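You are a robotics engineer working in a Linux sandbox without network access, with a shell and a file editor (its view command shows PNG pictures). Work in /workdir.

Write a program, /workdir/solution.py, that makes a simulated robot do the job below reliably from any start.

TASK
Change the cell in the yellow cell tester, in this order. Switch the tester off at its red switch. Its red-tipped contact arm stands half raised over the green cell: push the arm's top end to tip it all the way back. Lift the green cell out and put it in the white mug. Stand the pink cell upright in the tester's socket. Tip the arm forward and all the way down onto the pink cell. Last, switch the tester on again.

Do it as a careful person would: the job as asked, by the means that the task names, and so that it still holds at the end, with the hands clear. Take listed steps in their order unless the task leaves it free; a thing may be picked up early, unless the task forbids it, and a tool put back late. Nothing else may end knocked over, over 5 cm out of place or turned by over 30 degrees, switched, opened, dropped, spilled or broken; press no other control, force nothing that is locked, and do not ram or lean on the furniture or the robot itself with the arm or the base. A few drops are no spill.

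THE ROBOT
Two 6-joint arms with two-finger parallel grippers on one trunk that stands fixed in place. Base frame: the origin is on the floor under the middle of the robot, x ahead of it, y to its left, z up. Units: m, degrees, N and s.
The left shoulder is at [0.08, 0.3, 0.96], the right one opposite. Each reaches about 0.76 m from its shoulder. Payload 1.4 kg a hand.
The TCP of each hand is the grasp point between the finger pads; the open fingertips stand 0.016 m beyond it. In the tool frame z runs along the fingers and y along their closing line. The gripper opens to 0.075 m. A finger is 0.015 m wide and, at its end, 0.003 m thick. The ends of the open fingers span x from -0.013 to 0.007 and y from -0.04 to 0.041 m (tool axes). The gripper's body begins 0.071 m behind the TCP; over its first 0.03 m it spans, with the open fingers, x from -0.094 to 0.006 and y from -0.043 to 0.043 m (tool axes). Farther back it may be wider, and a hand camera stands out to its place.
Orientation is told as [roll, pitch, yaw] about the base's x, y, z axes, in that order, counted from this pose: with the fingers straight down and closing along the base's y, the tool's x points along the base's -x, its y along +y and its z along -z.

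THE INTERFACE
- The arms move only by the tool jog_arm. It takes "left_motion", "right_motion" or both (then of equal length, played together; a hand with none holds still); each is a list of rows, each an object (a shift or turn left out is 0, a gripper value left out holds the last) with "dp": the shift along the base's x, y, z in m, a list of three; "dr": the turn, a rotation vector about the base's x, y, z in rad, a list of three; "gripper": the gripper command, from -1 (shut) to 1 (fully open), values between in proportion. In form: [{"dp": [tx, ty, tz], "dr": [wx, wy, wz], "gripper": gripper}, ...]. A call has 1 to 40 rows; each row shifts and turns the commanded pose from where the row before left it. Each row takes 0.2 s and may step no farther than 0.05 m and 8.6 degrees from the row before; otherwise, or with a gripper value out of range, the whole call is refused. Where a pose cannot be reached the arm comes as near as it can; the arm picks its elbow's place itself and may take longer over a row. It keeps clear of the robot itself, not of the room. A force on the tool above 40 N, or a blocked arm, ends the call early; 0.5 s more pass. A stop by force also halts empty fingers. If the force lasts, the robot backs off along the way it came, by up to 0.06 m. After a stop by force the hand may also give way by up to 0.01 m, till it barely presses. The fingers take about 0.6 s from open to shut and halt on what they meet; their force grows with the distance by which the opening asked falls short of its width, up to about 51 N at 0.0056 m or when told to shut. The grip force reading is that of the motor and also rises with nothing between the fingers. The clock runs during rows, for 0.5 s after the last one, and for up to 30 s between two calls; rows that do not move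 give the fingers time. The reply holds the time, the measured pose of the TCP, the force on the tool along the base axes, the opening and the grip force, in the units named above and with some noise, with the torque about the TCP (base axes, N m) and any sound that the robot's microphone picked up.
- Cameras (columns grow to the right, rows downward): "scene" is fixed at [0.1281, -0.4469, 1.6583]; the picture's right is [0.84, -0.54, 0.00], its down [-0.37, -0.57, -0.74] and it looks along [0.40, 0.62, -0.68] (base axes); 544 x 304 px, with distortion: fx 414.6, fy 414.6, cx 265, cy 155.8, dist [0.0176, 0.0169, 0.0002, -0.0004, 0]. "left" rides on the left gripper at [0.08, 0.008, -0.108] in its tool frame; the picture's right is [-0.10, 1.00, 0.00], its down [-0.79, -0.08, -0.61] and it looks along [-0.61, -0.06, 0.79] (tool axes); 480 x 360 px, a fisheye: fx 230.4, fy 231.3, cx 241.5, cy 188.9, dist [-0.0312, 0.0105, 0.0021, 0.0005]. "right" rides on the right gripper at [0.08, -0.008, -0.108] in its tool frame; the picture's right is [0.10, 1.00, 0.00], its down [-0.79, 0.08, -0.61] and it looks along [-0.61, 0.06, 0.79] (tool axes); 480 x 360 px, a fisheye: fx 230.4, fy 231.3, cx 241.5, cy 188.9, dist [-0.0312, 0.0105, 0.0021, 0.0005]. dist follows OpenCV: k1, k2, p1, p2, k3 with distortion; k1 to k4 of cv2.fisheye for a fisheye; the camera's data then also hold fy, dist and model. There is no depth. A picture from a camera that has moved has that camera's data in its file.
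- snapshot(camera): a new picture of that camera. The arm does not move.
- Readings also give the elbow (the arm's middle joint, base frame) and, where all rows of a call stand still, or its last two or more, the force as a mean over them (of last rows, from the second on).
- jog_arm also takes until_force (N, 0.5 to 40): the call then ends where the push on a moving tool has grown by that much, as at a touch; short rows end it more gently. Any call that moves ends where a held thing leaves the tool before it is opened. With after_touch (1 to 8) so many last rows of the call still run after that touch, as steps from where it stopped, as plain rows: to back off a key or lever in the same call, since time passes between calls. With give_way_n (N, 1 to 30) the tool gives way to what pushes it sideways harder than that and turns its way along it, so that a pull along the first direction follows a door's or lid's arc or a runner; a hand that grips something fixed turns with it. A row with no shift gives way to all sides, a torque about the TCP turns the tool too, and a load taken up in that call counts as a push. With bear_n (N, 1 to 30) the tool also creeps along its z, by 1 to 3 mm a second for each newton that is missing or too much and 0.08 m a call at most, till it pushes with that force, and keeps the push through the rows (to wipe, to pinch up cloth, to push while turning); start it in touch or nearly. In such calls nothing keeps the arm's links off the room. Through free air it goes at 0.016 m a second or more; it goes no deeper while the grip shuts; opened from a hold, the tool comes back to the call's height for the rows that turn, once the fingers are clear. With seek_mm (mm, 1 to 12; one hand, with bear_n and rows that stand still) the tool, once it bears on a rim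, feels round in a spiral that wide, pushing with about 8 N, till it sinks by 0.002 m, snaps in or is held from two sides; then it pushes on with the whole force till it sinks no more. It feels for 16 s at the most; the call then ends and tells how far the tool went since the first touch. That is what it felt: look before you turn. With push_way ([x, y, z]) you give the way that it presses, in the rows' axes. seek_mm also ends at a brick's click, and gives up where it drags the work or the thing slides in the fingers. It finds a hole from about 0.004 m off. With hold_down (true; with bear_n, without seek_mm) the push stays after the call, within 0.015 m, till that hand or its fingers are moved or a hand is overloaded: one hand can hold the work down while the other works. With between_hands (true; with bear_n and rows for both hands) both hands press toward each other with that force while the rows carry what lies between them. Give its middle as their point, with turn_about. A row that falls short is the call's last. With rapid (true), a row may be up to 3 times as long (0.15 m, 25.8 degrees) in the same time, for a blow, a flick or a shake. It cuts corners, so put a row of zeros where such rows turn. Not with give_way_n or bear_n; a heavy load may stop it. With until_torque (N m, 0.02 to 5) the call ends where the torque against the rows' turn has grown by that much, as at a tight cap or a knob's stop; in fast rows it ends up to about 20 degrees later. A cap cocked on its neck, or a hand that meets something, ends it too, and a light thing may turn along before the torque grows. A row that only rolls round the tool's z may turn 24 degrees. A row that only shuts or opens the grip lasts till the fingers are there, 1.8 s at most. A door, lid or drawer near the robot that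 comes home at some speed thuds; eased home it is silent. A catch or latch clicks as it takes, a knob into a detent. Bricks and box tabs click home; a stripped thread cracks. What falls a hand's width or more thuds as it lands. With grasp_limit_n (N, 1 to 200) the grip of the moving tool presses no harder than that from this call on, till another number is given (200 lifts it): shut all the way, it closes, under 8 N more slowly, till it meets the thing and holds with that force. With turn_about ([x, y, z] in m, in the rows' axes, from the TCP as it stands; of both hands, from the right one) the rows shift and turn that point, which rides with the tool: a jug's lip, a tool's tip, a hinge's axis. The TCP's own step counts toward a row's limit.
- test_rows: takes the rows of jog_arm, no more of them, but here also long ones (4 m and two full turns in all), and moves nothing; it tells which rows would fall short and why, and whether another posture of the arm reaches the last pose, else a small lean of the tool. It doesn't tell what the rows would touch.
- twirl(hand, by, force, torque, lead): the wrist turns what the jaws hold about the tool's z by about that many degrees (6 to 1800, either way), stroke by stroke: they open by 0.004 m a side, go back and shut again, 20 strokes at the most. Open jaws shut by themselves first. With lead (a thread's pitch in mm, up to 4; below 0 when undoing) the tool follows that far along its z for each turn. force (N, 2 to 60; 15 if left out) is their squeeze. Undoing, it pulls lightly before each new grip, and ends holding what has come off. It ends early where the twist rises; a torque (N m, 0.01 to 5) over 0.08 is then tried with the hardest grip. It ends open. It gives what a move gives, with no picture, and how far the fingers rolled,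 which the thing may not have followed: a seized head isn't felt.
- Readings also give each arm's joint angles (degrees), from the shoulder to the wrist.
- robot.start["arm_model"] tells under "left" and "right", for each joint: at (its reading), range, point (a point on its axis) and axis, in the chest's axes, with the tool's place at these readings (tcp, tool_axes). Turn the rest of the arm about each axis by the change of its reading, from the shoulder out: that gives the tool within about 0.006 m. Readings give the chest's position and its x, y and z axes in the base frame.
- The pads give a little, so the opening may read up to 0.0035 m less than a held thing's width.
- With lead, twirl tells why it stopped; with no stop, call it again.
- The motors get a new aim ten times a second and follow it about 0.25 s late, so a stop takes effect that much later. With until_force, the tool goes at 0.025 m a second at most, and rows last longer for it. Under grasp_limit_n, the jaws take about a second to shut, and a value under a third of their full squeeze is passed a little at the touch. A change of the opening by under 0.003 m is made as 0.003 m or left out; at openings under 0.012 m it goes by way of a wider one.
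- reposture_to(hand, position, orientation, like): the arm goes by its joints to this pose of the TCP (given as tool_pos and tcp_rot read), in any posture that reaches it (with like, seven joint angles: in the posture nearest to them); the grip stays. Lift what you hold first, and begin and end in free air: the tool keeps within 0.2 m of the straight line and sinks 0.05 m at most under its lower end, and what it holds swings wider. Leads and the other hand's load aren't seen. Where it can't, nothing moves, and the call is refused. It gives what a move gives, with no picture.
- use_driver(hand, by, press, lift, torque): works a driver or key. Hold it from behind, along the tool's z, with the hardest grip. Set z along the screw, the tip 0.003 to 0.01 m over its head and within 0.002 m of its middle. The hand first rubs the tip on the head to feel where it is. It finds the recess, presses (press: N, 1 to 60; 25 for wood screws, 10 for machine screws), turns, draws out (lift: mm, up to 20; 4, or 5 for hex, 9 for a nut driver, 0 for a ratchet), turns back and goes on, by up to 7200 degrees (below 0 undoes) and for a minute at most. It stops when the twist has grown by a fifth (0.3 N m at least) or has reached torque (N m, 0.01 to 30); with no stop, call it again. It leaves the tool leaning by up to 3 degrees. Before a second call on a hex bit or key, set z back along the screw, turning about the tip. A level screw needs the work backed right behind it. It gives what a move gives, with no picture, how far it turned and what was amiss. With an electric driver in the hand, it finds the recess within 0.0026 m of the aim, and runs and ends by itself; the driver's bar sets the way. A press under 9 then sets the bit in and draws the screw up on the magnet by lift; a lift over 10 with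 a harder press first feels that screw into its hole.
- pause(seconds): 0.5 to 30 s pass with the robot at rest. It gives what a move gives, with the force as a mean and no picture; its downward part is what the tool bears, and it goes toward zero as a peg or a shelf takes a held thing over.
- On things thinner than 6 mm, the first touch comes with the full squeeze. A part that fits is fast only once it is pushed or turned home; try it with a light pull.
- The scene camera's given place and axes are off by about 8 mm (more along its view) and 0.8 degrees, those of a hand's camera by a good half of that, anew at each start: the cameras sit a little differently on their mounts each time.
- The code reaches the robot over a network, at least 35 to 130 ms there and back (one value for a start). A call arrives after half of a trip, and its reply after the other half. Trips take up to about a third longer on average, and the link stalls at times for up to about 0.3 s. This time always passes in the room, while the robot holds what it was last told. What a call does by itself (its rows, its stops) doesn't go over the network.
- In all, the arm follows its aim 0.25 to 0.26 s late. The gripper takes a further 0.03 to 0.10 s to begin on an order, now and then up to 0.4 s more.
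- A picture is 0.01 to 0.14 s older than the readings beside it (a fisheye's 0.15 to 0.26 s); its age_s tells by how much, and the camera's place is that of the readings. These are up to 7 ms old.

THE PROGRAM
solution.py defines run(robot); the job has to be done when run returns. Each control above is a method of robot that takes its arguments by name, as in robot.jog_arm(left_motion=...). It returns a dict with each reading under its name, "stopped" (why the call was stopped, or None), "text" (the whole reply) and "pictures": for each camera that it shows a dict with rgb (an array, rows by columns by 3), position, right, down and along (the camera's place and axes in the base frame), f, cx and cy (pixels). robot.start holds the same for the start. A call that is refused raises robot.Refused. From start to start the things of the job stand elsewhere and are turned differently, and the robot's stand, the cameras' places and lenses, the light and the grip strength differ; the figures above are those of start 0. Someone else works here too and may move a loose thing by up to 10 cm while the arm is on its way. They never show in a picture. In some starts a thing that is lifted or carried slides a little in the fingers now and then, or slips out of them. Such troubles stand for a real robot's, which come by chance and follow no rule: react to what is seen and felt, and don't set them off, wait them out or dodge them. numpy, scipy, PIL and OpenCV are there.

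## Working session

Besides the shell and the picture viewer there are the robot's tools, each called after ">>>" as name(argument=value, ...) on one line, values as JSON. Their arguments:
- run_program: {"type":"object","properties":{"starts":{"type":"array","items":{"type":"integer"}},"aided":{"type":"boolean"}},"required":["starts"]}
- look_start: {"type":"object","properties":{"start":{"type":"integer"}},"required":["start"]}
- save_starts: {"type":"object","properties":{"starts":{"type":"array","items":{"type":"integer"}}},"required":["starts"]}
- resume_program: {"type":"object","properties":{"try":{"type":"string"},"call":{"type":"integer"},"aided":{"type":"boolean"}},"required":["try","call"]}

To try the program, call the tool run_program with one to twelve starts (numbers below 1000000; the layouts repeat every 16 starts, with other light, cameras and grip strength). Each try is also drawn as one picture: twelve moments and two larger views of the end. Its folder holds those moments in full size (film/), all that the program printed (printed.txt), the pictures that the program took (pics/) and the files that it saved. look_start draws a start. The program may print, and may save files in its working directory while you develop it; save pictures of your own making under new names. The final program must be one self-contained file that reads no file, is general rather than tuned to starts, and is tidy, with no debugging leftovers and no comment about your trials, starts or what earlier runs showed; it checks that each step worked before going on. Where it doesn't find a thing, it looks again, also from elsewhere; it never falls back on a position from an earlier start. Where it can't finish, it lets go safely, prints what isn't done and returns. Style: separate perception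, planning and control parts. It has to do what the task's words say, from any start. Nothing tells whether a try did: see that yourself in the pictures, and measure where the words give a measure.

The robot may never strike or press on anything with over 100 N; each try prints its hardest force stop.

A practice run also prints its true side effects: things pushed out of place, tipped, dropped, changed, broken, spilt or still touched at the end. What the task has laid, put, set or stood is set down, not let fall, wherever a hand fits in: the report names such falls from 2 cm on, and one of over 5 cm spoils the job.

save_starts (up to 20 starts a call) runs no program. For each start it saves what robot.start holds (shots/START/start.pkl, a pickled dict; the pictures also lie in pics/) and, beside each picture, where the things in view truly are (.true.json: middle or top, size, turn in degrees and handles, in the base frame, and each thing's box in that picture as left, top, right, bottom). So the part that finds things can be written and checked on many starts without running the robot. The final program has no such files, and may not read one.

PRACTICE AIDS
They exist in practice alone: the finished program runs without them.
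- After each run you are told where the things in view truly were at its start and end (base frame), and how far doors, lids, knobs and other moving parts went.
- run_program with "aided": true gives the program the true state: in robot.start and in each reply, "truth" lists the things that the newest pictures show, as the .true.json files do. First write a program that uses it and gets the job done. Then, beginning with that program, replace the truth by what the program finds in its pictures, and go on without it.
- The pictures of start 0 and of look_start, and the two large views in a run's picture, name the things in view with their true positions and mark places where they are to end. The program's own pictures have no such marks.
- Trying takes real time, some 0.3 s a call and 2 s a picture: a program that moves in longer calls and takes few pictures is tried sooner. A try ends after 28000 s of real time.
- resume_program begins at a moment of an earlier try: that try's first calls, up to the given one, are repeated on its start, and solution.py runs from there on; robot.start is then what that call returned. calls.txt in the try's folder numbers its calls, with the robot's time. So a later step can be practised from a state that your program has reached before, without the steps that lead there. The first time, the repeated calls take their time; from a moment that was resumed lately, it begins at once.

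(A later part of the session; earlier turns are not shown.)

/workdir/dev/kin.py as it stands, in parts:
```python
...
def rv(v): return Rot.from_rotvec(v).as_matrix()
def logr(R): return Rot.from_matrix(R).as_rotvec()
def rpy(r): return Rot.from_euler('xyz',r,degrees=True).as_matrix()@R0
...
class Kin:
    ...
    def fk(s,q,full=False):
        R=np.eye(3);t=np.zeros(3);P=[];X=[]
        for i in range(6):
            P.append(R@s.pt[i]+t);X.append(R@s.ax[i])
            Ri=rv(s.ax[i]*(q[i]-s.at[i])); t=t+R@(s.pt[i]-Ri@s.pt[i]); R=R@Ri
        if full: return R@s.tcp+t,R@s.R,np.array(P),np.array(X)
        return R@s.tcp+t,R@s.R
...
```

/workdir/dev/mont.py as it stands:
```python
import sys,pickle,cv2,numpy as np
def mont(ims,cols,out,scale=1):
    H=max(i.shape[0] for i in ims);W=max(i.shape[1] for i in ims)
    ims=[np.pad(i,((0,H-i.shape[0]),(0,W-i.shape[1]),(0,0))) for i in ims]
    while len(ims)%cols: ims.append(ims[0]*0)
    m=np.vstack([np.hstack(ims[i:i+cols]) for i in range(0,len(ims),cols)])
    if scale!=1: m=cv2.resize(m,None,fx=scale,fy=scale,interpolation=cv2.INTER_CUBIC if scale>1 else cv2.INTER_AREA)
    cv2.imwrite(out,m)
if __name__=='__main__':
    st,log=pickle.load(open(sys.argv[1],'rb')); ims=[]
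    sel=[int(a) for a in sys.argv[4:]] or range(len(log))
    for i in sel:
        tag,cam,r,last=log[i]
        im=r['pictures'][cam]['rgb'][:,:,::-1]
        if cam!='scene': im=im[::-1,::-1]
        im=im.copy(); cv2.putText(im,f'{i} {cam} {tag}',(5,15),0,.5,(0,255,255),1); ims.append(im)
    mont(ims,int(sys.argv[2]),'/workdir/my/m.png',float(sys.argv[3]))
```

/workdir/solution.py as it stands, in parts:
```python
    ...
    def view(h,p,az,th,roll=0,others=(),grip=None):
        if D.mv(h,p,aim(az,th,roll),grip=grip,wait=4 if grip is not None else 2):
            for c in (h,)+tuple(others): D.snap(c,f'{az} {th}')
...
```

>>> run_program(starts=[1,0], aided=true)

```text
start 1: the program ran to its end; ended at 79 s after 53 calls; force stops 0; side effects: none; picture: runs/003_start1/film.png
truly, at the start (base frame, m): cell tester power switch middle [0.556, 0.011, 0.914], turned to 44.0 degrees (shut 0.0, open 44.0); cell tester contact arm middle [0.644, -0.03, 1.004], turned to 44.9 degrees (shut 0.0, open 100.0); lithium cell middle [0.63, -0.03, 0.943], turned 0.0 degrees; blank mug middle [0.615, -0.178, 0.907], turned 0.0 degrees; lithium cell middle [0.598, 0.102, 0.893], turned 88.0 degrees; cell tester socket top [0.63, -0.03, 0.91], turned -90.0 degrees; memory stick middle [0.556, -0.249, 0.864], turned -80.0 degrees; memory stick middle [0.537, -0.185, 0.864], turned -74.0 degrees; lithium cell middle [0.55, 0.16, 0.893], turned 0.0 degrees; brass nozzle middle [0.54, -0.5, 0.869], turned 0.0 degrees; unprogrammed circuit board middle [0.56, 0.48, 0.866], turned -83.0 degrees; file dock start button middle [0.674, -0.284, 0.9], slid to -0.0 (shut 0.0, open 0.004); cell charger power switch middle [0.687, 0.244, 0.905], turned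 to -0.0 degrees (shut 0.0, open 44.0); programming jig start button middle [0.679, 0.41, 0.9], slid to -0.0 (shut 0.0, open 0.004); pasted circuit board middle [0.56, 0.58, 0.866], turned -90.0 degrees; ball bearing middle [0.54, -0.6, 0.865], turned 0.0 degrees
truly, at the end (base frame, m): cell tester power switch middle [0.556, 0.011, 0.914], turned to 44.0 degrees (shut 0.0, open 44.0); cell tester contact arm middle [0.644, -0.03, 1.004], turned to 44.9 degrees (shut 0.0, open 100.0); lithium cell middle [0.63, -0.03, 0.943], turned 0.0 degrees; blank mug middle [0.615, -0.178, 0.907], turned 0.0 degrees; lithium cell middle [0.598, 0.102, 0.893], turned 88.0 degrees; cell tester socket top [0.63, -0.03, 0.91], turned -90.0 degrees; cell tester middle [0.607, -0.03, 0.918], turned -90.0 degrees; memory stick middle [0.537, -0.185, 0.864], turned -74.0 degrees; lithium cell middle [0.55, 0.16, 0.893], turned 0.0 degrees; memory stick middle [0.556, -0.249, 0.864], turned -80.0 degrees; file dock start button middle [0.674, -0.284, 0.9], slid to -0.0 (shut 0.0, open 0.004); cell charger power switch middle [0.687, 0.244, 0.905], turned to -0.0 degrees (shut 0.0, open 44.0); cell charger right contact arm middle [0.828, 0.155, 1.014], turned to 100.0 degrees (shut 0.0, open 100.0); electronics bench second drawer middle [0.642, 0.02, 0.746], slid to 0.0 (shut 0.0, open 0.34); cell charger middle [0.757, 0.2, 0.918], turned -90.0 degrees
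truly, parts that move: cell tester power switch turns from 0 (shut) to 44 (open) degrees: 44 at the start, 44 to 44 on the way, 44 at the end; cell tester contact arm turns from 0 (shut) to 100 (open) degrees: 44.9 at the start, 44.9 to 44.9 on the way, 44.9 at the end; file dock start button slides from 0 (shut) to 4 (open) mm: -0 at the start, -0 to -0 on the way, -0 at the end; cell charger power switch turns from 0 (shut) to 44 (open) degrees: -0 at the start, -0 to -0 on the way, -0 at the end; programming jig start button slides from 0 (shut) to 4 (open) mm: -0 at the start, -0 to -0 on the way, -0 at the end; electronics bench second drawer slides from 0 (shut) to 340 (open) mm: 0 at the start, 0 to 0 on the way, 0 at the end; cell charger right contact arm turns from 0 (shut) to 100 (open) degrees: 100 at the start, 100 to 100 on the way, 100 at the end; coil winder bobbin turns from 0 (shut) to 360 (open) degrees: -0 at the start, -0 to -0 on the way, -0 at the end
75 None []
right t 26.8 cmd [ 0.55 -0.05  1.08] err mm [ 1.7 -1.  -6.2] deg [-0.2  0.6  0.2] F [-1.9, -1.0, -3.4] q [27.2, 31.5, 0.0, 54.1, 45.0, 91.5, 1.4] open 0.075 None []
right t 30.2 cmd [ 0.62 -0.1   1.07] err mm [-2.1  0.7  4.8] deg [-0.  -0.4 -0.2] F [0.0, 1.1, 1.0] q [10.0, 41.8, 0.0, 45.6, 38.1, 46.3, -26.7] open 0.075 None []
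right t 33.7 cmd [ 0.55 -0.17  1.03] err mm [ 3.5 -0.2 -4.7] deg [0.2 0.4 0.3] F [5.8, 1.6, 1.8] q [15.3, 30.1, 0.0, 61.2, 51.2, 92.9, 4.1] open 0.075 None []
right t 36.1 cmd [ 0.45 -0.2   1.08] err mm [ 3.   1.5 -1.2] deg [ 0.3  0.  -0.2] F [3.1, 1.2, 2.5] q [12.1, 5.3, 0.0, 82.6, 52.7, 81.7, -9.5] open 0.075 None []
left t 40.1 cmd [0.56 0.06 1.05] err mm [-1.6  2.7  2.3] deg [ 0.2 -0.2  0.7] F [-4.0, 3.3, -1.6] q [24.9, 46.0, 0.0, 29.0, 65.0, 87.4, -3.5] open 0.075 None []
left t 42.5 cmd [0.58 0.03 1.01] err mm [-0.5 -1.5 -8.9] deg [0.6 1.2 0.2] F [5.9, -2.9, 1.8] q [23.3, 42.1, 0.0, 52.6, 39.8, 70.1, -17.8] open 0.075 None []
left t 45.0 cmd [0.6  0.04 1.01] err mm [-1.3 -0.5  4. ] deg [ 0.3 -0.2  0.3] F [-5.5, 1.5, -0.9] q [15.8, 55.6, 0.0, 29.2, 53.4, 42.4, -39.9] open 0.075 None []
unreachable left [0.6, 0.07, 1.03] 0.004780208091246786
left t 49.5 cmd [0.56 0.   1.  ] err mm [ 0.   1.4 -9.7] deg [ 0.7  1.1 -0.3] F [5.4, -4.5, 1.8] q [34.3, 46.2, 0.0, 45.2, 47.4, 106.7, 17.5] open 0.075 None []
left t 52.3 cmd [0.45 0.1  1.08] err mm [ 1.7 -2.6 -2.5] deg [0.3 0.1 0.1] F [3.6, -2.6, 2.2] q [26.9, 13.0, 0.0, 73.9, 53.3, 88.3, -2.5] open 0.075 None []
left t 56.4 cmd [0.42 0.1  1.16] err mm [ 1.7 -1.  -4. ] deg [0.6 0.6 0.4] F [1.5, -0.8, 0.1] q [10.6, 7.9, 0.0, 75.3, 53.6, 29.0, -42.4] open 0.075 None []
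right t 59.6 cmd [ 0.5  -0.05  1.12] err mm [-2.1 -3.7  0.2] deg [-0.1  0.2  0.2] F [-1.6, -2.6, -2.3] q [37.9, 17.7, 0.0, 68.9, 39.8, 122.0, 21.2] open 0.075 None []
right t 61.7 cmd [ 0.5  -0.05  1.12] err mm [-1.6 -2.2  0.3] deg [ 0.   0.  -0.1] F [-2.7, -2.8, -3.8] q [38.1, 17.8, 0.0, 68.9, 39.5, 122.3, 21.5] open 0.0 None []
right t 67.2 cmd [ 0.5  -0.05  1.12] err mm [ 0.3  2.8 -4.7] deg [-0.5  0.7  0.4] F [2.1, 1.2, -0.1] q [34.8, 7.9, 0.0, 89.3, 28.6, 119.4, 98.8] open 0.0 None []
right t 69.3 cmd [ 0.5  -0.05  1.12] err mm [ 0.6  2.7 -4.3] deg [-0.5  0.5  0.3] F [3.7, 2.6, 1.6] q [34.8, 7.9, 0.0, 89.4, 28.4, 119.5, 98.9] open 0.0747 None []
right t 79.3 cmd [ 0.5  -0.05  1.12] err mm [-0.1 -2.1  1.3] deg [ 0.4 -0.1 -0.3] F [-2.0, -2.7, -2.1] q [44.2, 20.7, 0.0, 71.6, 36.4, 127.2, -53.6] open 0.0747 None []

start 0: the program ran to its end; ended at 83 s after 53 calls; force stops 0; side effects: none; picture: runs/003_start0/film.png
truly, at the start (base frame, m): cell tester power switch middle [0.556, 0.011, 0.914], turned to 44.0 degrees (shut 0.0, open 44.0); cell tester contact arm middle [0.644, -0.03, 1.004], turned to 44.9 degrees (shut 0.0, open 100.0); lithium cell middle [0.63, -0.03, 0.943], turned 0.0 degrees; blank mug middle [0.615, -0.178, 0.907], turned 0.0 degrees; lithium cell middle [0.504, 0.202, 0.893], turned -34.0 degrees; cell tester socket top [0.63, -0.03, 0.91], turned -90.0 degrees; memory stick middle [0.556, -0.249, 0.864], turned -80.0 degrees; memory stick middle [0.537, -0.185, 0.864], turned -74.0 degrees; lithium cell middle [0.55, 0.16, 0.893], turned 0.0 degrees; brass nozzle middle [0.54, -0.5, 0.869], turned 0.0 degrees; unprogrammed circuit board middle [0.56, 0.48, 0.866], turned -83.0 degrees; file dock start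 button middle [0.674, -0.284, 0.9], slid to -0.0 (shut 0.0, open 0.004); cell charger power switch middle [0.687, 0.244, 0.905], turned to -0.0 degrees (shut 0.0, open 44.0); programming jig start button middle [0.679, 0.41, 0.9], slid to -0.0 (shut 0.0, open 0.004); pasted circuit board middle [0.56, 0.58, 0.866], turned -90.0 degrees; ball bearing middle [0.54, -0.6, 0.865], turned 0.0 degrees
truly, at the end (base frame, m): cell tester power switch middle [0.556, 0.011, 0.914], turned to 44.0 degrees (shut 0.0, open 44.0); cell tester contact arm middle [0.644, -0.03, 1.004], turned to 44.9 degrees (shut 0.0, open 100.0); lithium cell middle [0.63, -0.03, 0.943], turned 0.0 degrees; blank mug middle [0.615, -0.178, 0.907], turned 0.0 degrees; lithium cell middle [0.504, 0.202, 0.893], turned -34.0 degrees; cell tester socket top [0.63, -0.03, 0.91], turned -90.0 degrees; cell tester middle [0.607, -0.03, 0.918], turned -90.0 degrees; memory stick middle [0.537, -0.185, 0.864], turned -74.0 degrees; lithium cell middle [0.55, 0.16, 0.893], turned 0.0 degrees; memory stick middle [0.556, -0.249, 0.864], turned -80.0 degrees; file dock start button middle [0.674, -0.284, 0.9], slid to -0.0 (shut 0.0, open 0.004); cell charger power switch middle [0.687, 0.244, 0.905], turned to -0.0 degrees (shut 0.0, open 44.0); cell charger right contact arm middle [0.828, 0.155, 1.014], turned to 100.0 degrees (shut 0.0, open 100.0); electronics bench second drawer middle [0.642, 0.02, 0.746], slid to 0.0 (shut 0.0, open 0.34); cell charger middle [0.757, 0.2, 0.918], turned -90.0 degrees
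truly, parts that move: cell tester power switch turns from 0 (shut) to 44 (open) degrees: 44 at the start, 44 to 44 on the way, 44 at the end; cell tester contact arm turns from 0 (shut) to 100 (open) degrees: 44.9 at the start, 44.9 to 44.9 on the way, 44.9 at the end; file dock start button slides from 0 (shut) to 4 (open) mm: -0 at the start, -0 to -0 on the way, -0 at the end; cell charger power switch turns from 0 (shut) to 44 (open) degrees: -0 at the start, -0 to -0 on the way, -0 at the end; programming jig start button slides from 0 (shut) to 4 (open) mm: -0 at the start, -0 to -0 on the way, -0 at the end; electronics bench second drawer slides from 0 (shut) to 340 (open) mm: 0 at the start, 0 to 0 on the way, 0 at the end; cell charger right contact arm turns from 0 (shut) to 100 (open) degrees: 100 at the start, 100 to 100 on the way, 100 at the end; programming jig power switch turns from 0 (shut) to 44 (open) degrees: 44 at the start, 44 to 44 on the way, 44 at the end
.6 cmd [ 0.55 -0.05  1.08] err mm [ 1.2  0.6 -3.8] deg [-0.2  0.2  0.4] F [-1.2, -2.1, -1.3] q [27.4, 31.3, 0.0, 54.1, 44.9, 91.5, 1.1] open 0.0751 None []
right t 31.2 cmd [ 0.62 -0.1   1.07] err mm [-2.1  0.2  4.9] deg [-0.3 -0.2 -0.5] F [-6.9, -0.1, -2.6] q [10.1, 41.9, 0.0, 45.4, 38.5, 46.7, -26.6] open 0.0751 None []
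right t 34.7 cmd [ 0.55 -0.17  1.03] err mm [ 2.6 -0.1 -5.4] deg [0.2 0.5 0.2] F [-3.3, -1.3, -2.4] q [15.4, 29.9, 0.0, 61.7, 51.0, 92.9, 4.3] open 0.0751 None []
right t 37.2 cmd [ 0.45 -0.2   1.08] err mm [ 3.9  1.7 -0.5] deg [-0.   0.  -0.4] F [3.3, 1.1, 2.7] q [12.3, 5.6, 0.0, 82.2, 52.9, 82.1, -9.5] open 0.0751 None []
left t 41.4 cmd [0.56 0.06 1.05] err mm [-1.1  3.1  3.5] deg [-0.3 -0.3  0.5] F [-5.7, 2.4, -2.9] q [24.8, 45.6, 0.0, 29.7, 64.4, 86.9, -3.5] open 0.0751 None []
left t 43.9 cmd [0.58 0.03 1.01] err mm [ -1.1  -1.4 -10.1] deg [0.5 1.3 0.4] F [7.2, -3.2, 2.9] q [23.3, 42.0, 0.0, 53.1, 39.5, 70.1, -17.6] open 0.0751 None []
left t 46.4 cmd [0.6  0.04 1.01] err mm [-0.4 -0.6  4.1] deg [ 0.  -0.4  0.5] F [-6.8, 1.4, -1.6] q [15.8, 55.4, 0.0, 29.9, 52.6, 42.3, -39.7] open 0.0751 None []
unreachable left [0.6, 0.07, 1.03] 0.004708492335547849
left t 51.0 cmd [0.56 0.   1.  ] err mm [ 0.6  0.5 -9.1] deg [ 0.4  1.  -0.3] F [1.3, -1.0, -0.2] q [34.3, 46.4, 0.0, 44.7, 47.6, 106.5, 17.7] open 0.0751 None []
left t 53.9 cmd [0.45 0.1  1.08] err mm [ 3.2 -2.3 -1.5] deg [0.  0.1 0.4] F [3.5, -1.6, 1.6] q [26.7, 13.3, 0.0, 73.4, 53.4, 88.2, -2.2] open 0.0751 None []
left t 58.0 cmd [0.42 0.1  1.16] err mm [ 2.2 -1.3 -3.4] deg [0.6 0.6 0.5] F [2.7, -0.9, 1.4] q [10.6, 7.9, 0.0, 75.2, 53.4, 29.1, -42.2] open 0.0751 None []
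right t 61.4 cmd [ 0.5  -0.05  1.12] err mm [-3.6 -3.2 -0.7] deg [-0.5  0.7  0.4] F [-4.9, -3.4, -4.0] q [38.0, 17.9, 0.0, 68.4, 40.6, 121.9, 21.1] open 0.0751 None []
right t 63.7 cmd [ 0.5  -0.05  1.12] err mm [-1.7 -2.7  1. ] deg [-0.1  0.2  0. ] F [-2.7, -1.5, -2.5] q [38.0, 17.9, 0.0, 68.4, 40.0, 122.1, 21.4] open 0.0 None []
right t 69.4 cmd [ 0.5  -0.05  1.12] err mm [ 0.7  1.4 -4.4] deg [-0.8  0.5  0.4] F [2.2, 2.9, 2.5] q [34.6, 7.8, 0.0, 89.5, 28.4, 119.4, 98.4] open 0.0 None []
right t 72.5 cmd [ 0.5  -0.05  1.12] err mm [ 0.6  1.7 -4.7] deg [-0.9  0.5  0.5] F [0.3, -0.1, 0.4] q [34.7, 7.8, 0.0, 89.5, 28.4, 119.4, 98.3] open 0.0751 None []
right t 82.5 cmd [ 0.5  -0.05  1.12] err mm [-0.8 -0.9  1.8] deg [ 0.7 -0.3 -0.2] F [-3.1, -4.0, -3.0] q [44.4, 20.5, 0.0, 71.9, 36.1, 127.2, -53.5] open 0.0751 None []
```

```bash
cd /workdir; python3 - <<'EOF'
import sys; sys.path.insert(0,'dev')
from mont import *
a=pickle.load(open('runs/003_start1/log.pkl','rb'))[1]; b=pickle.load(open('runs/003_start0/log.pkl','rb'))[1]
print([(i,l[0],l[1]) for i,l in enumerate(a)])
def im(l): return l[2]['pictures'][l[1]]['rgb'][::-1,::-1,::-1]
mont([im(a[2])[70:340,60:420],im(a[5])[70:340,60:420],im(b[11])[70:340,60:420],im(b[12])[70:340,60:420]],2,'my/m.png',2.4)
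mont([im(b[i]) for i in (17,20,22,24,26)]+[im(a[7])],3,'my/m2.png',1.1)
EOF
```

```text
[(0, '25 48', 'right'), (1, '0 42', 'right'), (2, '0 42', 'right'), (3, '20 40', 'right'), (4, '25 55', 'right'), (5, '50 60', 'right'), (6, '25 50', 'right'), (7, '60 65', 'right'), (8, '10 38', 'right'), (9, '25 40', 'right'), (10, '-30 40', 'left'), (11, '-50 50', 'left'), (12, '-75 60', 'left'), (13, '-10 45', 'left'), (14, '-30 40', 'left'), (15, '-80 70', 'left'), (16, '0 60', 'right'), (17, '0 60', 'left'), (18, '0 60', 'scene'), (19, '0 60', 'right'), (20, '0 60', 'left'), (21, '0 60', 'right'), (22, '0 60', 'left'), (23, '0 60', 'right'), (24, '0 60', 'left'), (25, '0 60', 'right'), (26, '0 60', 'left')]
```

View /workdir/my/m.png

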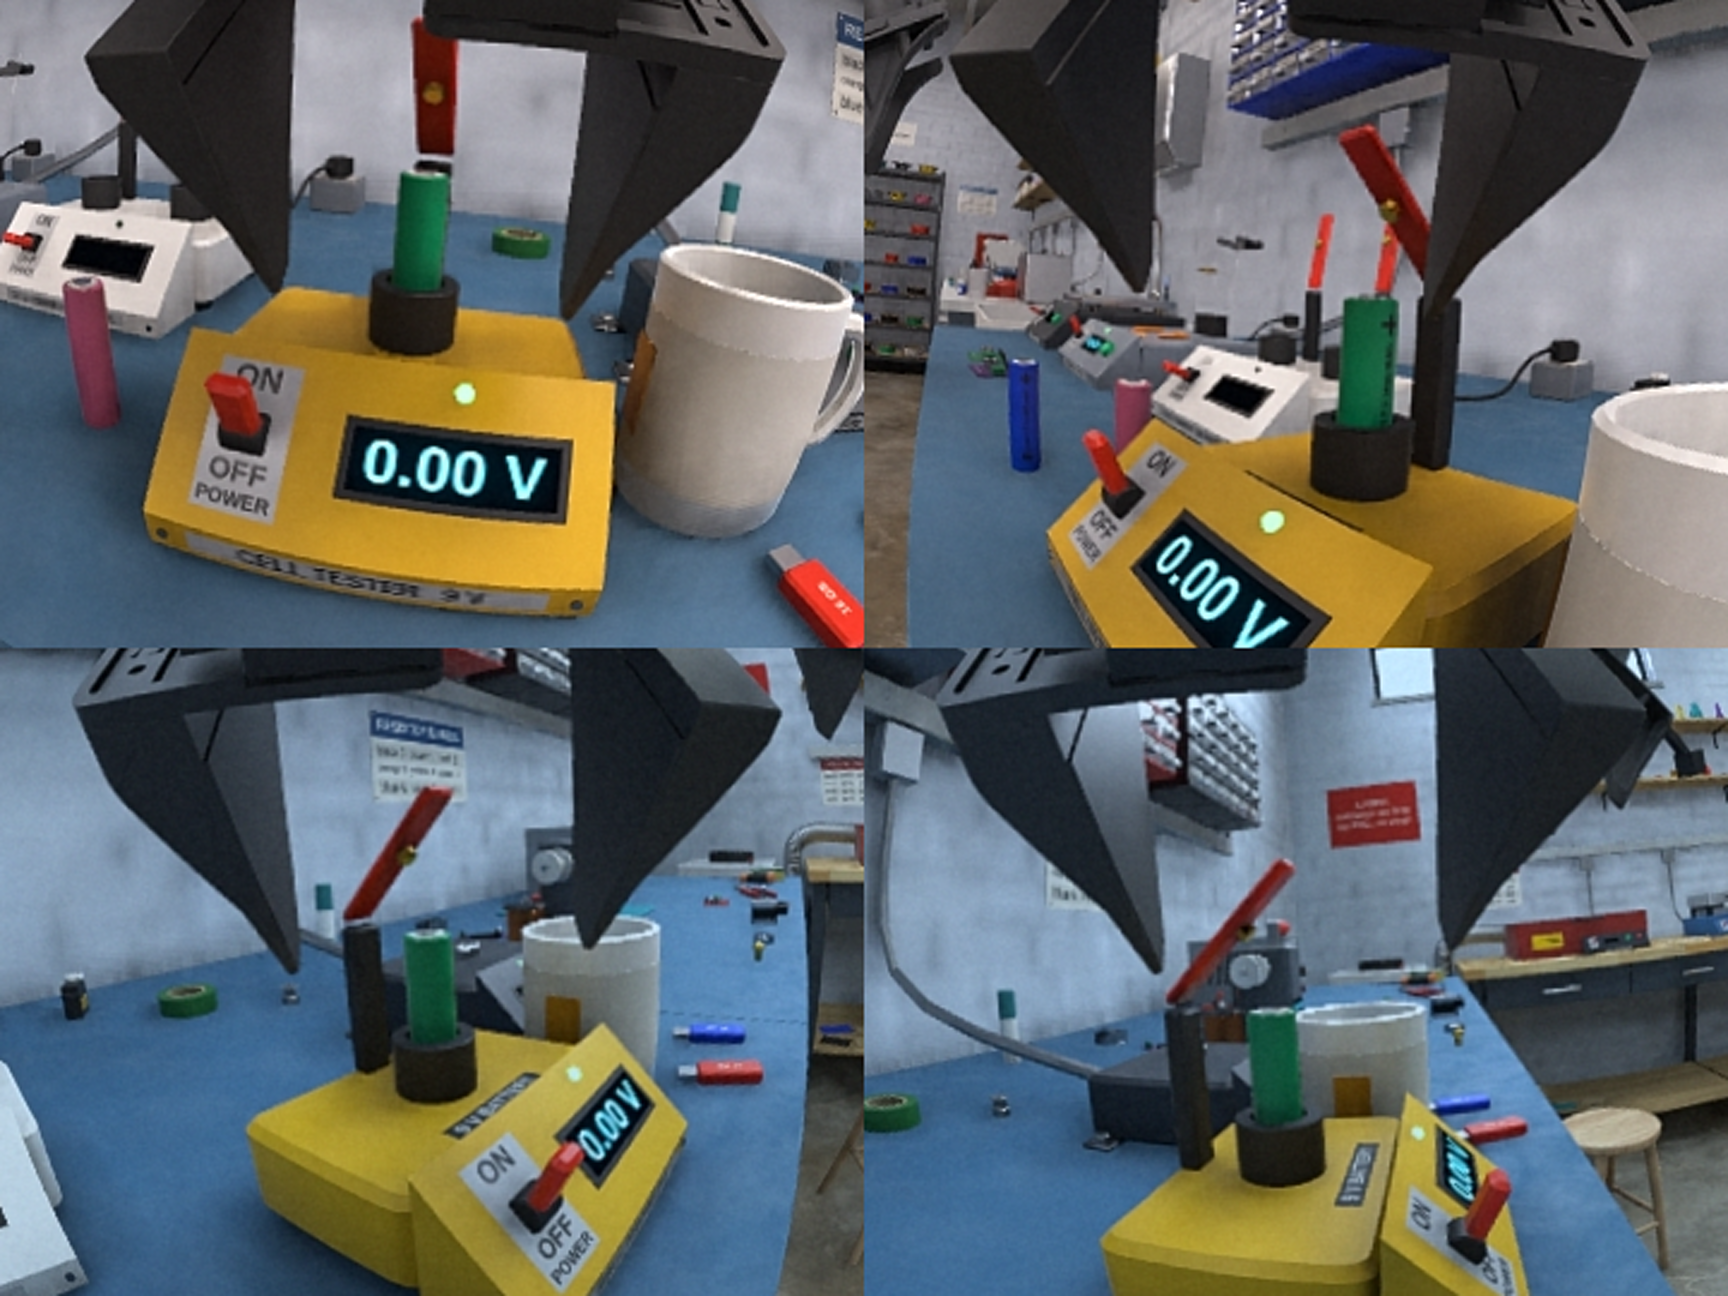

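View /workdir/my/m2.png

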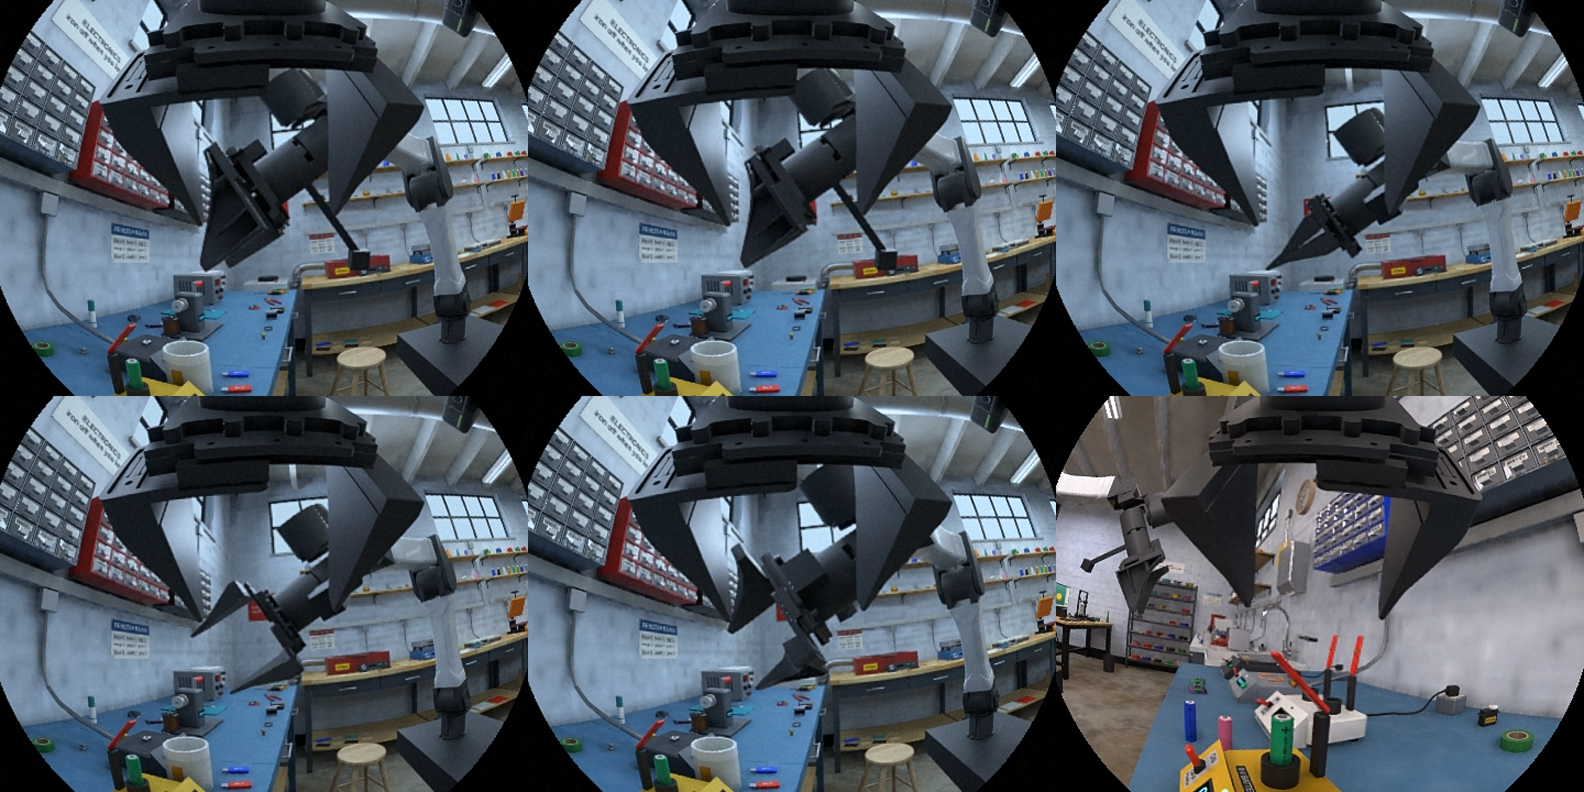

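```bash
cd /workdir; cat > dev/cam.py <<'EOF'
import numpy as np
from kin import *
def campose(pic):
    R=np.array([pic['right'],pic['down'],pic['along']]).T; U,_,V=np.linalg.svd(R); return np.array(pic['position'],float),U@V
def proj(pic,Xc):
    Xc=np.asarray(Xc); x,y,z=Xc[...,0],Xc[...,1],Xc[...,2]; k=pic['dist']
    r=np.hypot(x,y)+1e-12; t=np.arctan2(r,z); t2=t*t
    d=t*(1+t2*(k[0]+t2*(k[1]+t2*(k[2]+t2*k[3]))))/r
    return np.stack([pic['f']*x*d+pic['cx'],pic['fy']*y*d+pic['cy']],-1)
EOF
cat > dev/ba0.py <<'EOF'
import sys; sys.path.insert(0,'/workdir/dev')
from cam import *
import pickle
from scipy.optimize import least_squares
np.set_printoptions(precision=4,suppress=True,linewidth=170)
sa,a=pickle.load(open('runs/003_start1/log.pkl','rb')); sb,b=pickle.load(open('runs/003_start0/log.pkl','rb'))
for st,L in((sa,a),(sb,b)):
  E=[]
  for l in L:
    h=l[1]
    if h=='scene': continue
    K=Kin(st,h); q=np.radians(np.array(l[3][h+'_joint angles'])[K.idx]); p,R=K.fk(q)
    pc,Rc=campose(l[2]['pictures'][h]); Rt=rpy(l[3][h+'_tcp_rot'])
    E.append(np.r_[(p-l[3][h+'_tool_pos'])*1e3,np.degrees(logr(R@Rt.T)),Rt.T@(pc-l[3][h+'_tool_pos'])*1e3])
  E=np.array(E); print('fk err',E[:,:6].mean(0),E[:,:6].std(0)); print(E[[0,5,11,12],6:])
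V=[a[2],a[5],b[11],b[12]]; org=[(0,0),(864,0),(0,648),(864,648)]
P={'TL':[(192,328),(1160,417),(409,1177),(1381,1242)],'TR':[(615,382),(1431,568),(606,1023),(1407,1095)],
'BL':[(144,509),(1047,533),0,0],'BR':[(604,590),0,(689,1117),0],
'lTL':[(224,355),(1153,442),(461,1170),0],'lTR':[(305,367),(1187,459),(508,1131),0],'lBL':[(190,507),(1071,548),0,0],'lBR':[(275,523),(1094,570),(600,1232),0],
'dTL':[(347,415),(1186,509),(555,1135),0],'dTR':[(573,440),(1330,615),(625,1065),0],'dBL':[(332,497),(1132,571),(597,1187),0],'dBR':[(567,523),0,(656,1104),0],
'led':[(465,393),(1271,521),(573,1074),(1419,1133)],'cell':[(424,173),(1370,297),(427,931),(1273,1010)],'collar':[(415,283),(1361,423),(435,1035),(1281,1119)],
'sw':[(226,378),(1093,434),(573,1146),(1500,1175)],'arm':[0,(1357,130),(436,790),(1286,862)],'post':[0,(1440,298),(362,925),(1184,1008)],'swbase':[(243,432),(1120,497),(537,1203),(1470,1240)]}
names=list(P)
def px(i,u): return np.array([479-(60+(u[0]-org[i][0]+.5)/2.4-.5),359-(70+(u[1]-org[i][1]+.5)/2.4-.5)])
O=np.array([.63,-.03,.86])
def res(x):
    X=dict(zip(names,x[24:].reshape(-1,3))); r=[]
    for i,l in enumerate(V):
        pic=l[2]['pictures'][l[1]]; p,R=campose(pic); p=p+x[6*i:6*i+3]-O; R=rv(x[6*i+3:6*i+6])@R
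        for n in names:
            if P[n][i]: r+=list(proj(pic,R.T@(X[n]-p))-px(i,P[n][i]))
    c=list(X['cell']-[0,0,.1155])+list(X['collar'][:2])+[X['TL'][1]-.07,X['TR'][1]+.07,X['BL'][1]-.07,X['BR'][1]+.07,X['TL'][0]-X['TR'][0],X['TL'][2]-X['TR'][2],X['BL'][0]-X['BR'][0],X['BL'][2]-X['BR'][2],X['post'][0]-.036,X['post'][2]-.116,X['BL'][0]+.091]
    return np.r_[r,np.array(c)*2000]
x0=np.r_[np.zeros(24),np.tile([-.05,0,.06],len(names))]
s=least_squares(res,x0); print(np.sqrt(np.mean(s.fun**2)))
for n,v in zip(names,s.x[24:].reshape(-1,3)): print(n,v*1e3)
for i in range(4): print(s.x[6*i:6*i+3]*1e3,np.degrees(s.x[6*i+3:6*i+6]))
EOF
python3 dev/ba0.py
```

```text
fk err [ 0.0726  0.0939  0.029   0.0026 -0.0169 -0.0009] [0.188  0.2328 0.2737 0.0359 0.0335 0.0509]
[[  80.233    -7.6435 -107.4667]
 [  80.0481   -7.5331 -107.6787]
 [  79.5945    7.7015 -107.7379]
 [  79.6304    8.0422 -107.5168]]
fk err [-0.0108  0.109  -0.0377 -0.0046  0.0151  0.0225] [0.1704 0.2542 0.4204 0.0473 0.0559 0.0531]
[[  80.1393   -7.9857 -107.8349]
 [  80.4643   -7.5847 -107.7712]
 [  79.6101    8.7963 -108.1113]
 [  79.7403    8.5533 -108.0716]]
0.45966992553011643
TL [-44.8343  70.0256  61.5696]
TR [-44.9888 -69.9723  61.296 ]
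BL [-90.9849  69.8465  16.5086]
BR [-90.9685 -70.097   16.6799]
lTL [-51.6637  54.7295  57.3746]
lTR [-50.6398  27.371   57.7411]
lBL [-84.35    55.6966  16.6334]
lBR [-85.0646  25.434   22.394 ]
dTL [-59.1679  10.5272  48.2087]
dTR [-59.4102 -57.0762  48.3182]
dBL [-76.7681  10.4215  29.5635]
dBR [-76.5985 -57.3167  30.0177]
led [-51.2292 -23.1657  56.6626]
cell [ -0.014    0.0196 115.3692]
collar [-0.144   0.1774 72.8866]
sw [-79.1322  39.4776  65.3327]
arm [ -8.7245  -0.1456 169.5358]
post [ 36.1429  -0.0662 116.1308]
swbase [-69.7033  40.6909  41.9901]
[  2.8389 -15.0583  -4.2097] [-0.026   1.7848  2.4837]
[ 4.2739 -7.1321 -5.2495] [-0.2194  1.5115  1.8419]
[-3.8948 -4.1588  0.8948] [1.7922 0.6488 2.5726]
[-0.6058 -3.7381  2.3802] [2.025  2.1539 1.6827]
```

```bash
cd /workdir; cat > dev/eng.py <<'EOF'
import numpy as np, cv2
from scipy.spatial.transform import Rotation
GAMMA=1.0
def unit(v): return v/np.linalg.norm(v,axis=-1,keepdims=True)
def turn(v): return cv2.Rodrigues(np.asarray(v,float))[0]
def frame(p=(0,0,0),R=np.eye(3)):
    T=np.eye(4);T[:3,:3]=R;T[:3,3]=p;return T
def inv(T): return frame(-T[:3,:3].T@T[:3,3],T[:3,:3].T)
def apply(T,P): return np.asarray(P)@T[:3,:3].T+T[:3,3]
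def nudge(T,x): return T@frame(x[:3],turn(x[3:6]))
def box(x,y,z): return np.array([(a,b,c) for a in x for b in y for c in z],float)
def drum(r,z,n=24):
    a=np.arange(n)*2*np.pi/n; return np.array([(r*np.cos(t),r*np.sin(t),h) for h in z for t in a])
YEL=np.array([.5,.5,-1]); DARK=-np.ones(3)/3; GRN=np.array([-1,1,0.]); RED=np.array([1,-1,0.])
class View:
    def __init__(s,pic):
        s.pic=pic; s.rgb=(pic['rgb'].astype(np.float32)/255)**GAMMA*255
        R=np.array([pic['right'],pic['down'],pic['along']]).T; U,_,V=np.linalg.svd(R); s.told=frame(pic['position'],U@V)
        s.f=np.array([pic['f'],pic['fy']]); s.c=np.array([pic['cx'],pic['cy']]); s.k=pic['dist']
        h,w=s.rgb.shape[:2]; s.shape=(h,w)
        v,u=np.mgrid[:h,:w]; s.blind=((np.hypot(u-s.c[0],v-s.c[1])>235)|(u<3)|(v<3)|(u>w-4)|(v>h-4)).astype(np.uint8)
    def project(s,X):
        k=s.k; r=np.hypot(X[...,0],X[...,1])+1e-12; t=np.arctan2(r,X[...,2]); t2=t*t
        d=t*(1+t2*(k[0]+t2*(k[1]+t2*(k[2]+t2*k[3]))))/r
        return X[...,:2]*d[...,None]*s.f+s.c
    def ray(s,px):
        m=(np.asarray(px,float)-s.c)/s.f; d=np.linalg.norm(m,axis=-1)+1e-12; t=d.copy(); k=s.k
        for _ in range(6):
            t2=t*t; t=d/(1+t2*(k[0]+t2*(k[1]+t2*(k[2]+t2*k[3]))))
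        return np.concatenate([m*(np.sin(t)/d)[...,None],np.cos(t)[...,None]],-1)
    def colours(s,px):
        m=px.reshape(len(px),-1,2).astype(np.float32)
        return cv2.remap(s.rgb,m,None,cv2.INTER_LINEAR,borderMode=cv2.BORDER_REPLICATE).reshape(px.shape[:-1]+(3,))
def outline(P):
    ax=unit(P.mean(0)); a=unit(np.cross(ax,[0.01,1,0.02])); b=np.cross(ax,a)
    flat=np.c_[P@a,P@b]/np.maximum(P@ax,1e-3)[:,None]
    return cv2.convexHull(flat.astype(np.float32),returnPoints=False).ravel()
def trace(view,solids,chans,cover,step=4.):
    """samples of the outlines, front to back"""
    cover=cover.copy(); I=[];J=[];W=[];C=[];K=[]; base=0; sub=np.linspace(0,1,9)
    for k,(P,ch) in enumerate(zip(solids,chans)):
        i=outline(P); j=np.roll(i,-1)
        px=view.project(P[i][:,None]*(1-sub[:,None])+P[j][:,None]*sub[:,None])
        if ch is not None:
            seg=np.linalg.norm(np.diff(px,axis=1),axis=2).ravel(); cum=np.r_[0,np.cumsum(seg)]
            s=np.interp(np.arange(step/2,cum[-1],step),cum,np.arange(len(cum))/8); e=np.minimum(s.astype(int),len(i)-1); w=s-e
            q=view.project(P[i[e]]*(1-w[:,None])+P[j[e]]*w[:,None])
            d0=unit(px[:,1]-px[:,0]+1e-9); d1=unit(px[:,-1]-px[:,-2]+1e-9); corner=px[(d0*np.roll(d1,1,0)).sum(1)<.8,0]
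            u=np.clip(np.round(q).astype(int),0,[cover.shape[1]-1,cover.shape[0]-1]); ok=cover[u[:,1],u[:,0]]==0
            if len(corner): ok&=np.linalg.norm(q[:,None]-corner,axis=2).min(1)>2.5
            I+=list(base+i[e][ok]);J+=list(base+j[e][ok]);W+=list(w[ok]);C+=[ch]*int(ok.sum());K+=[k]*int(ok.sum())
        poly=np.round(np.clip(px.reshape(-1,2),-2000,2000)).astype(np.int32)
        cv2.fillPoly(cover,[poly],1); cv2.polylines(cover,[poly],True,1,4); base+=len(P)
    return np.array(I,int),np.array(J,int),np.array(W)[:,None],np.array(C).reshape(-1,3),np.array(K,int)
def search(view,px,n,C,reach,floor=3.):
    s=np.arange(-reach-1.5,reach+1.6,.5); t=np.c_[-n[:,1],n[:,0]]
    g=px[:,None,None]+s[None,:,None,None]*n[:,None,None]+np.array([-1.3,0,1.3])[None,None,:,None]*t[:,None,None]
    prof=view.colours(g).mean(2)
    d=(prof[:,:-4]+prof[:,1:-3]-prof[:,3:-1]-prof[:,4:])/3; s=s[2:-2]
    g=np.where(C.any(1)[:,None],np.einsum('nsc,nc->ns',d,C),np.linalg.norm(d,axis=2)/1.7)
    peak=(g[:,1:-1]>=g[:,:-2])&(g[:,1:-1]>g[:,2:])
    sc=np.where(peak,g[:,1:-1]*np.exp(-.5*(s[1:-1]/(reach*.8))**2),0); b=sc.argmax(1)+1; r=np.arange(len(b))
    a0,a1,a2=g[r,b-1],g[r,b],g[r,b+1]
    off=s[b]+.25*(a0-a2)/np.minimum(a0-2*a1+a2,-1e-6)
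    w=np.where(sc.max(1)>0,np.clip(a1/floor-1,0,2)/2,0)
    return np.where(w>0,off,0),w
def match(view,solids,chans,cover,reach,step=4.):
    I,J,W,C,K=trace(view,solids,chans,cover,step); P=np.vstack(solids)
    X=P[I]*(1-W)+P[J]*W; px=view.project(X); t=unit(view.project(X+1e-4*unit(P[J]-P[I]))-px); n=np.c_[t[:,1],-t[:,0]]
    if not len(I): return I,J,W,K,px,n,np.zeros(0)
    off,w=search(view,px,n,C,reach)
    return I,J,W,K,px+off[:,None]*n,n,w
def fit(view,shape,chans,sigma,cover,reaches=(10,6,4,3,2,2),x=None):
    x=np.zeros(len(sigma)) if x is None else x.copy(); sigma=np.asarray(sigma,float)
    for reach in reaches:
        I,J,W,K,e,n,w=match(view,shape(x),chans,cover,reach)
        def res(x):
            P=np.vstack(shape(x)); return ((view.project(P[I]*(1-W)+P[J]*W)-e)*n).sum(1)
        r=res(x); Jm=np.array([(res(x+d*1e-5)-r)/1e-5 for d in np.eye(len(x))]).T; dx=np.zeros(len(x))
        for sc in (reach/2,reach/3,reach/4,reach/4):
            ww=w/(1+((r+Jm@dx)/sc)**2)**2; H=Jm.T@(Jm*ww[:,None])+np.diag(sigma**-2)
            dx=-np.linalg.solve(H,Jm.T@(ww*r)+x/sigma**2)
        x=x+dx
    r=r+Jm@dx; good=(w>0)&(abs(r)<1)
    return x,good,H,(e,r,K,w)
def draw(view,solids,info=None,z=3,crop=True):
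    im=cv2.resize(view.pic['rgb'][:,:,::-1],None,fx=z,fy=z,interpolation=cv2.INTER_CUBIC); sub=np.linspace(0,1,9)[:,None]; A=[]
    for P in solids:
        i=outline(P); j=np.roll(i,-1); px=view.project(P[i][:,None]*(1-sub)+P[j][:,None]*sub).reshape(-1,2); A.append(px)
        cv2.polylines(im,[np.round(((px+.5)*z-.5)*8).astype(np.int32)],True,(255,255,0),1,cv2.LINE_AA,3)
    if info:
        for p,r,w in zip(info[0],info[1],info[3]): cv2.circle(im,tuple(np.round((p+.5)*z-.5).astype(int)),1,(0,255,0) if w>0 and abs(r)<1 else (0,0,255),-1)
    return im[::-1,::-1].copy()
EOF
cat > dev/tmodel.py <<'EOF'
from eng import *
TP=dict(xf=-.091,zf=.0165,xt=-.045,zt=.0615,hw=.07,zb=0.0,ly0=.0265,ly1=.0555,ls0=.007,ls1=.058,dy0=-.057,dy1=.0105,ds0=.019,ds1=.045,dh=.0008,lh=.0003,
 cr=.016,cz=.073,bz=.05,bx=.045,bw=.07,bc=.004,bk=.005,pw=.006,pd=.006,px=.036,pz=.116,r=.0092,top=.1152,bx0=-.044)
def tester(p,cell=True):
    a=np.array([p['xf'],0,p['zf']]); u=unit(np.array([p['xt']-p['xf'],0,p['zt']-p['zf']])); n=np.array([-u[2],0,u[0]]); M=np.array([u,[0,1,0],n])
    pan=lambda s,y,h: a+box(s,y,h)@M
    wedge=np.array([(x,y,z) for y in(-p['hw'],p['hw']) for x,z in[(p['xf'],p['zb']),(p['xf'],p['zf']),(p['xt'],p['zt']),(p['xt'],p['zb'])]])
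    bw,bx,c,k=p['bw'],p['bx'],p['bc'],p['bk']
    body=np.vstack([box([p['bx0'],bx-k-i],[-bw+i,bw-i],[z]) for i,z in[(0,.004),(0,p['bz']-c),(c,p['bz'])]]+[box([p['bx0'],bx-i],[-bw+k+i,bw-k-i],[z]) for i,z in[(0,.004),(0,p['bz']-c),(c,p['bz'])]])
    lever=box([-.082,-.063],[.034,.048],[.04,.068])
    S=[lever,pan([p['ls0'],p['ls1']],[p['ly0'],p['ly1']],[p['lh']]),pan([p['ds0'],p['ds1']],[p['dy0'],p['dy1']],[0,p['dh']]),wedge,drum(p['r'],[p['cz'],p['top']]),drum(p['cr'],[p['bz'],p['cz']]),box([p['px']-p['pd'],p['px']+p['pd']],[-p['pw'],p['pw']],[p['bz'],p['pz']]),body]
    return S
CH=[None,-YEL,-YEL,YEL,GRN,DARK,DARK,YEL]
def fingercover(view):
    c=view.blind.copy(); c[262:]=1
    for poly in ([(175,150),(195,170),(195,280),(75,280),(75,250)],[(295,145),(275,170),(285,280),(400,280),(400,250)]): cv2.fillPoly(c,[np.array(poly)],1)
    return c
def coarse(view,solids,chans,cover,span=50):
    I,J,W,C,K=trace(view,solids,chans,view.blind*0,6.); P=np.vstack(solids)
    X=P[I]*(1-W)+P[J]*W; px=view.project(X); t=unit(view.project(X+1e-4*unit(P[J]-P[I]))-px); n=np.c_[t[:,1],-t[:,0]]
    sh=np.mgrid[-span:span+1:2,-span:span+1:2].reshape(2,-1).T
    d=view.colours((px-3*n)[:,None]+sh)-view.colours((px+3*n)[:,None]+sh)
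    sc=np.clip(np.einsum('nsc,nc->ns',d,C),-30,40).mean(0); return sh[sc.argmax()],sc.max()
def locate(view,T,p=TP):
    S=tester(p); cover=fingercover(view)
    sh,sc=coarse(view,[apply(inv(T),P) for P in S],CH,cover)
    c=unit(apply(inv(T),[-.05,0,.04])); c2=view.ray(view.project(c)+sh); T=T@frame(R=turn(np.cross(c2,c)))
    f=lambda x:[apply(inv(nudge(T,x)),P) for P in S]
    x,good,H,info=fit(view,f,CH,[.02]*3+[.05]*3,cover,(12,10,8,6,4,3,2,2))
    return nudge(T,x),good,H,info
EOF
cat > dev/t2.py <<'EOF'
import sys; sys.path.insert(0,'/workdir/dev')
from tmodel import *
from mont import mont
import pickle,time
np.set_printoptions(precision=2,suppress=True,linewidth=170)
O=frame([.63,-.03,.86]); out=[]; ims=[]
for run in ['003_start1','003_start0']:
    st,L=pickle.load(open(f'runs/{run}/log.pkl','rb'))
    for i,l in enumerate(L[:15]):
        v=View(l[2]['pictures'][l[1]]); t=time.time(); T,good,H,info=locate(v,inv(O)@v.told); E=inv(v.told)@O@T
        print(run,i,l[1],len(good),round(good.mean(),2),E[:3,3]*1e3,np.degrees(Rotation.from_matrix(E[:3,:3]).as_rotvec()),round(time.time()-t,2))
        out.append((run,i,T,good.mean()))
        if run=='003_start1' and i in(2,5,9,11): ims.append(draw(v,[apply(inv(T),P) for P in tester(TP)],info,2)[160:,100:860])
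pickle.dump(out,open('my/poses.pkl','wb')); mont(ims,2,'my/m.png')
EOF
python3 dev/t2.py
```

```text
003_start1 0 right 200 0.88 [-9.28 -2.66 -2.64] [ 1.9   1.44 -0.07] 0.16
003_start1 1 right 258 0.91 [-11.79  -3.56   0.7 ] [ 1.9   1.55 -0.79] 0.1
003_start1 2 right 303 0.73 [-11.02  -3.57   2.18] [ 2.05  1.4  -0.91] 0.11
003_start1 3 right 272 0.76 [-11.33  -3.59   0.15] [ 2.14  1.27 -0.31] 0.1
003_start1 4 right 292 0.88 [-9.14 -5.22 -1.37] [ 1.84  2.26 -0.09] 0.13
003_start1 5 right 270 0.81 [-6.2 -3.9 -3.2] [1.58 1.55 1.03] 0.11
003_start1 6 right 191 0.86 [-9.81 -3.49 -2.33] [ 1.91  1.59 -0.  ] 0.09
003_start1 7 right 131 0.82 [-3.67 -3.43 -1.65] [0.88 1.2  1.42] 0.08
003_start1 8 right 198 0.79 [-8.36 -0.66 -0.48] [1.91 1.33 0.05] 0.1
003_start1 9 right 136 0.81 [-5.08  1.61 -3.17] [1.62 1.51 0.39] 0.08
003_start1 10 left 224 0.82 [-6.16  4.19 -1.33] [ 0.55  2.01 -0.14] 0.09
003_start1 11 left 248 0.69 [-7.19  2.95  0.46] [ 0.93  1.42 -0.45] 0.1
003_start1 12 left 190 0.78 [-8.48  1.3   0.63] [ 0.72  1.72 -0.3 ] 0.08
003_start1 13 left 308 0.86 [-7.62 -2.21 -2.04] [-0.63  2.34 -0.44] 0.1
003_start1 14 left 153 0.84 [-9.38  6.1  -3.23] [ 0.36  1.98 -0.07] 0.07
003_start0 0 right 185 0.86 [-1.75 -0.24  0.16] [ 0.5  -2.07  0.81] 0.09
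003_start0 1 right 250 0.92 [-3.47  0.54  0.98] [ 0.05 -1.94  0.58] 0.1
003_start0 2 right 307 0.85 [-3.39 -0.43  0.89] [ 0.05 -1.94  0.39] 0.11
003_start0 3 right 291 0.81 [-2.22  0.45  0.34] [ 0.63 -2.25  0.35] 0.11
003_start0 4 right 274 0.88 [-1.05  0.79 -0.35] [ 0.89 -1.46  0.68] 0.09
003_start0 5 right 264 0.78 [-0.5   1.74  0.5 ] [ 1.34 -1.83  1.52] 0.08
003_start0 6 right 169 0.87 [-1.99 -0.43 -0.42] [ 0.48 -1.99  0.76] 0.08
003_start0 7 right 115 0.73 [0.16 4.28 1.44] [ 1.55 -2.34  1.75] 0.18
003_start0 8 right 215 0.79 [-1.35  2.87  0.05] [ 0.7  -2.35  0.84] 0.15
003_start0 9 right 130 0.8 [-2.44  6.84 -0.94] [ 1.32 -1.85  0.84] 0.06
003_start0 10 left 224 0.85 [-0.99  4.41  0.57] [1.59 2.04 0.94] 0.09
003_start0 11 left 254 0.72 [-2.34  1.96  2.25] [ 2.23  1.58 -0.04] 0.09
003_start0 12 left 186 0.78 [-2.66  0.63  2.47] [ 2.25  1.73 -0.93] 0.09
003_start0 13 left 305 0.89 [-2.56 -1.6   0.21] [-0.    2.51  1.54] 0.1
003_start0 14 left 155 0.84 [-3.15  5.63 -1.29] [1.44 2.17 1.03] 0.06
```

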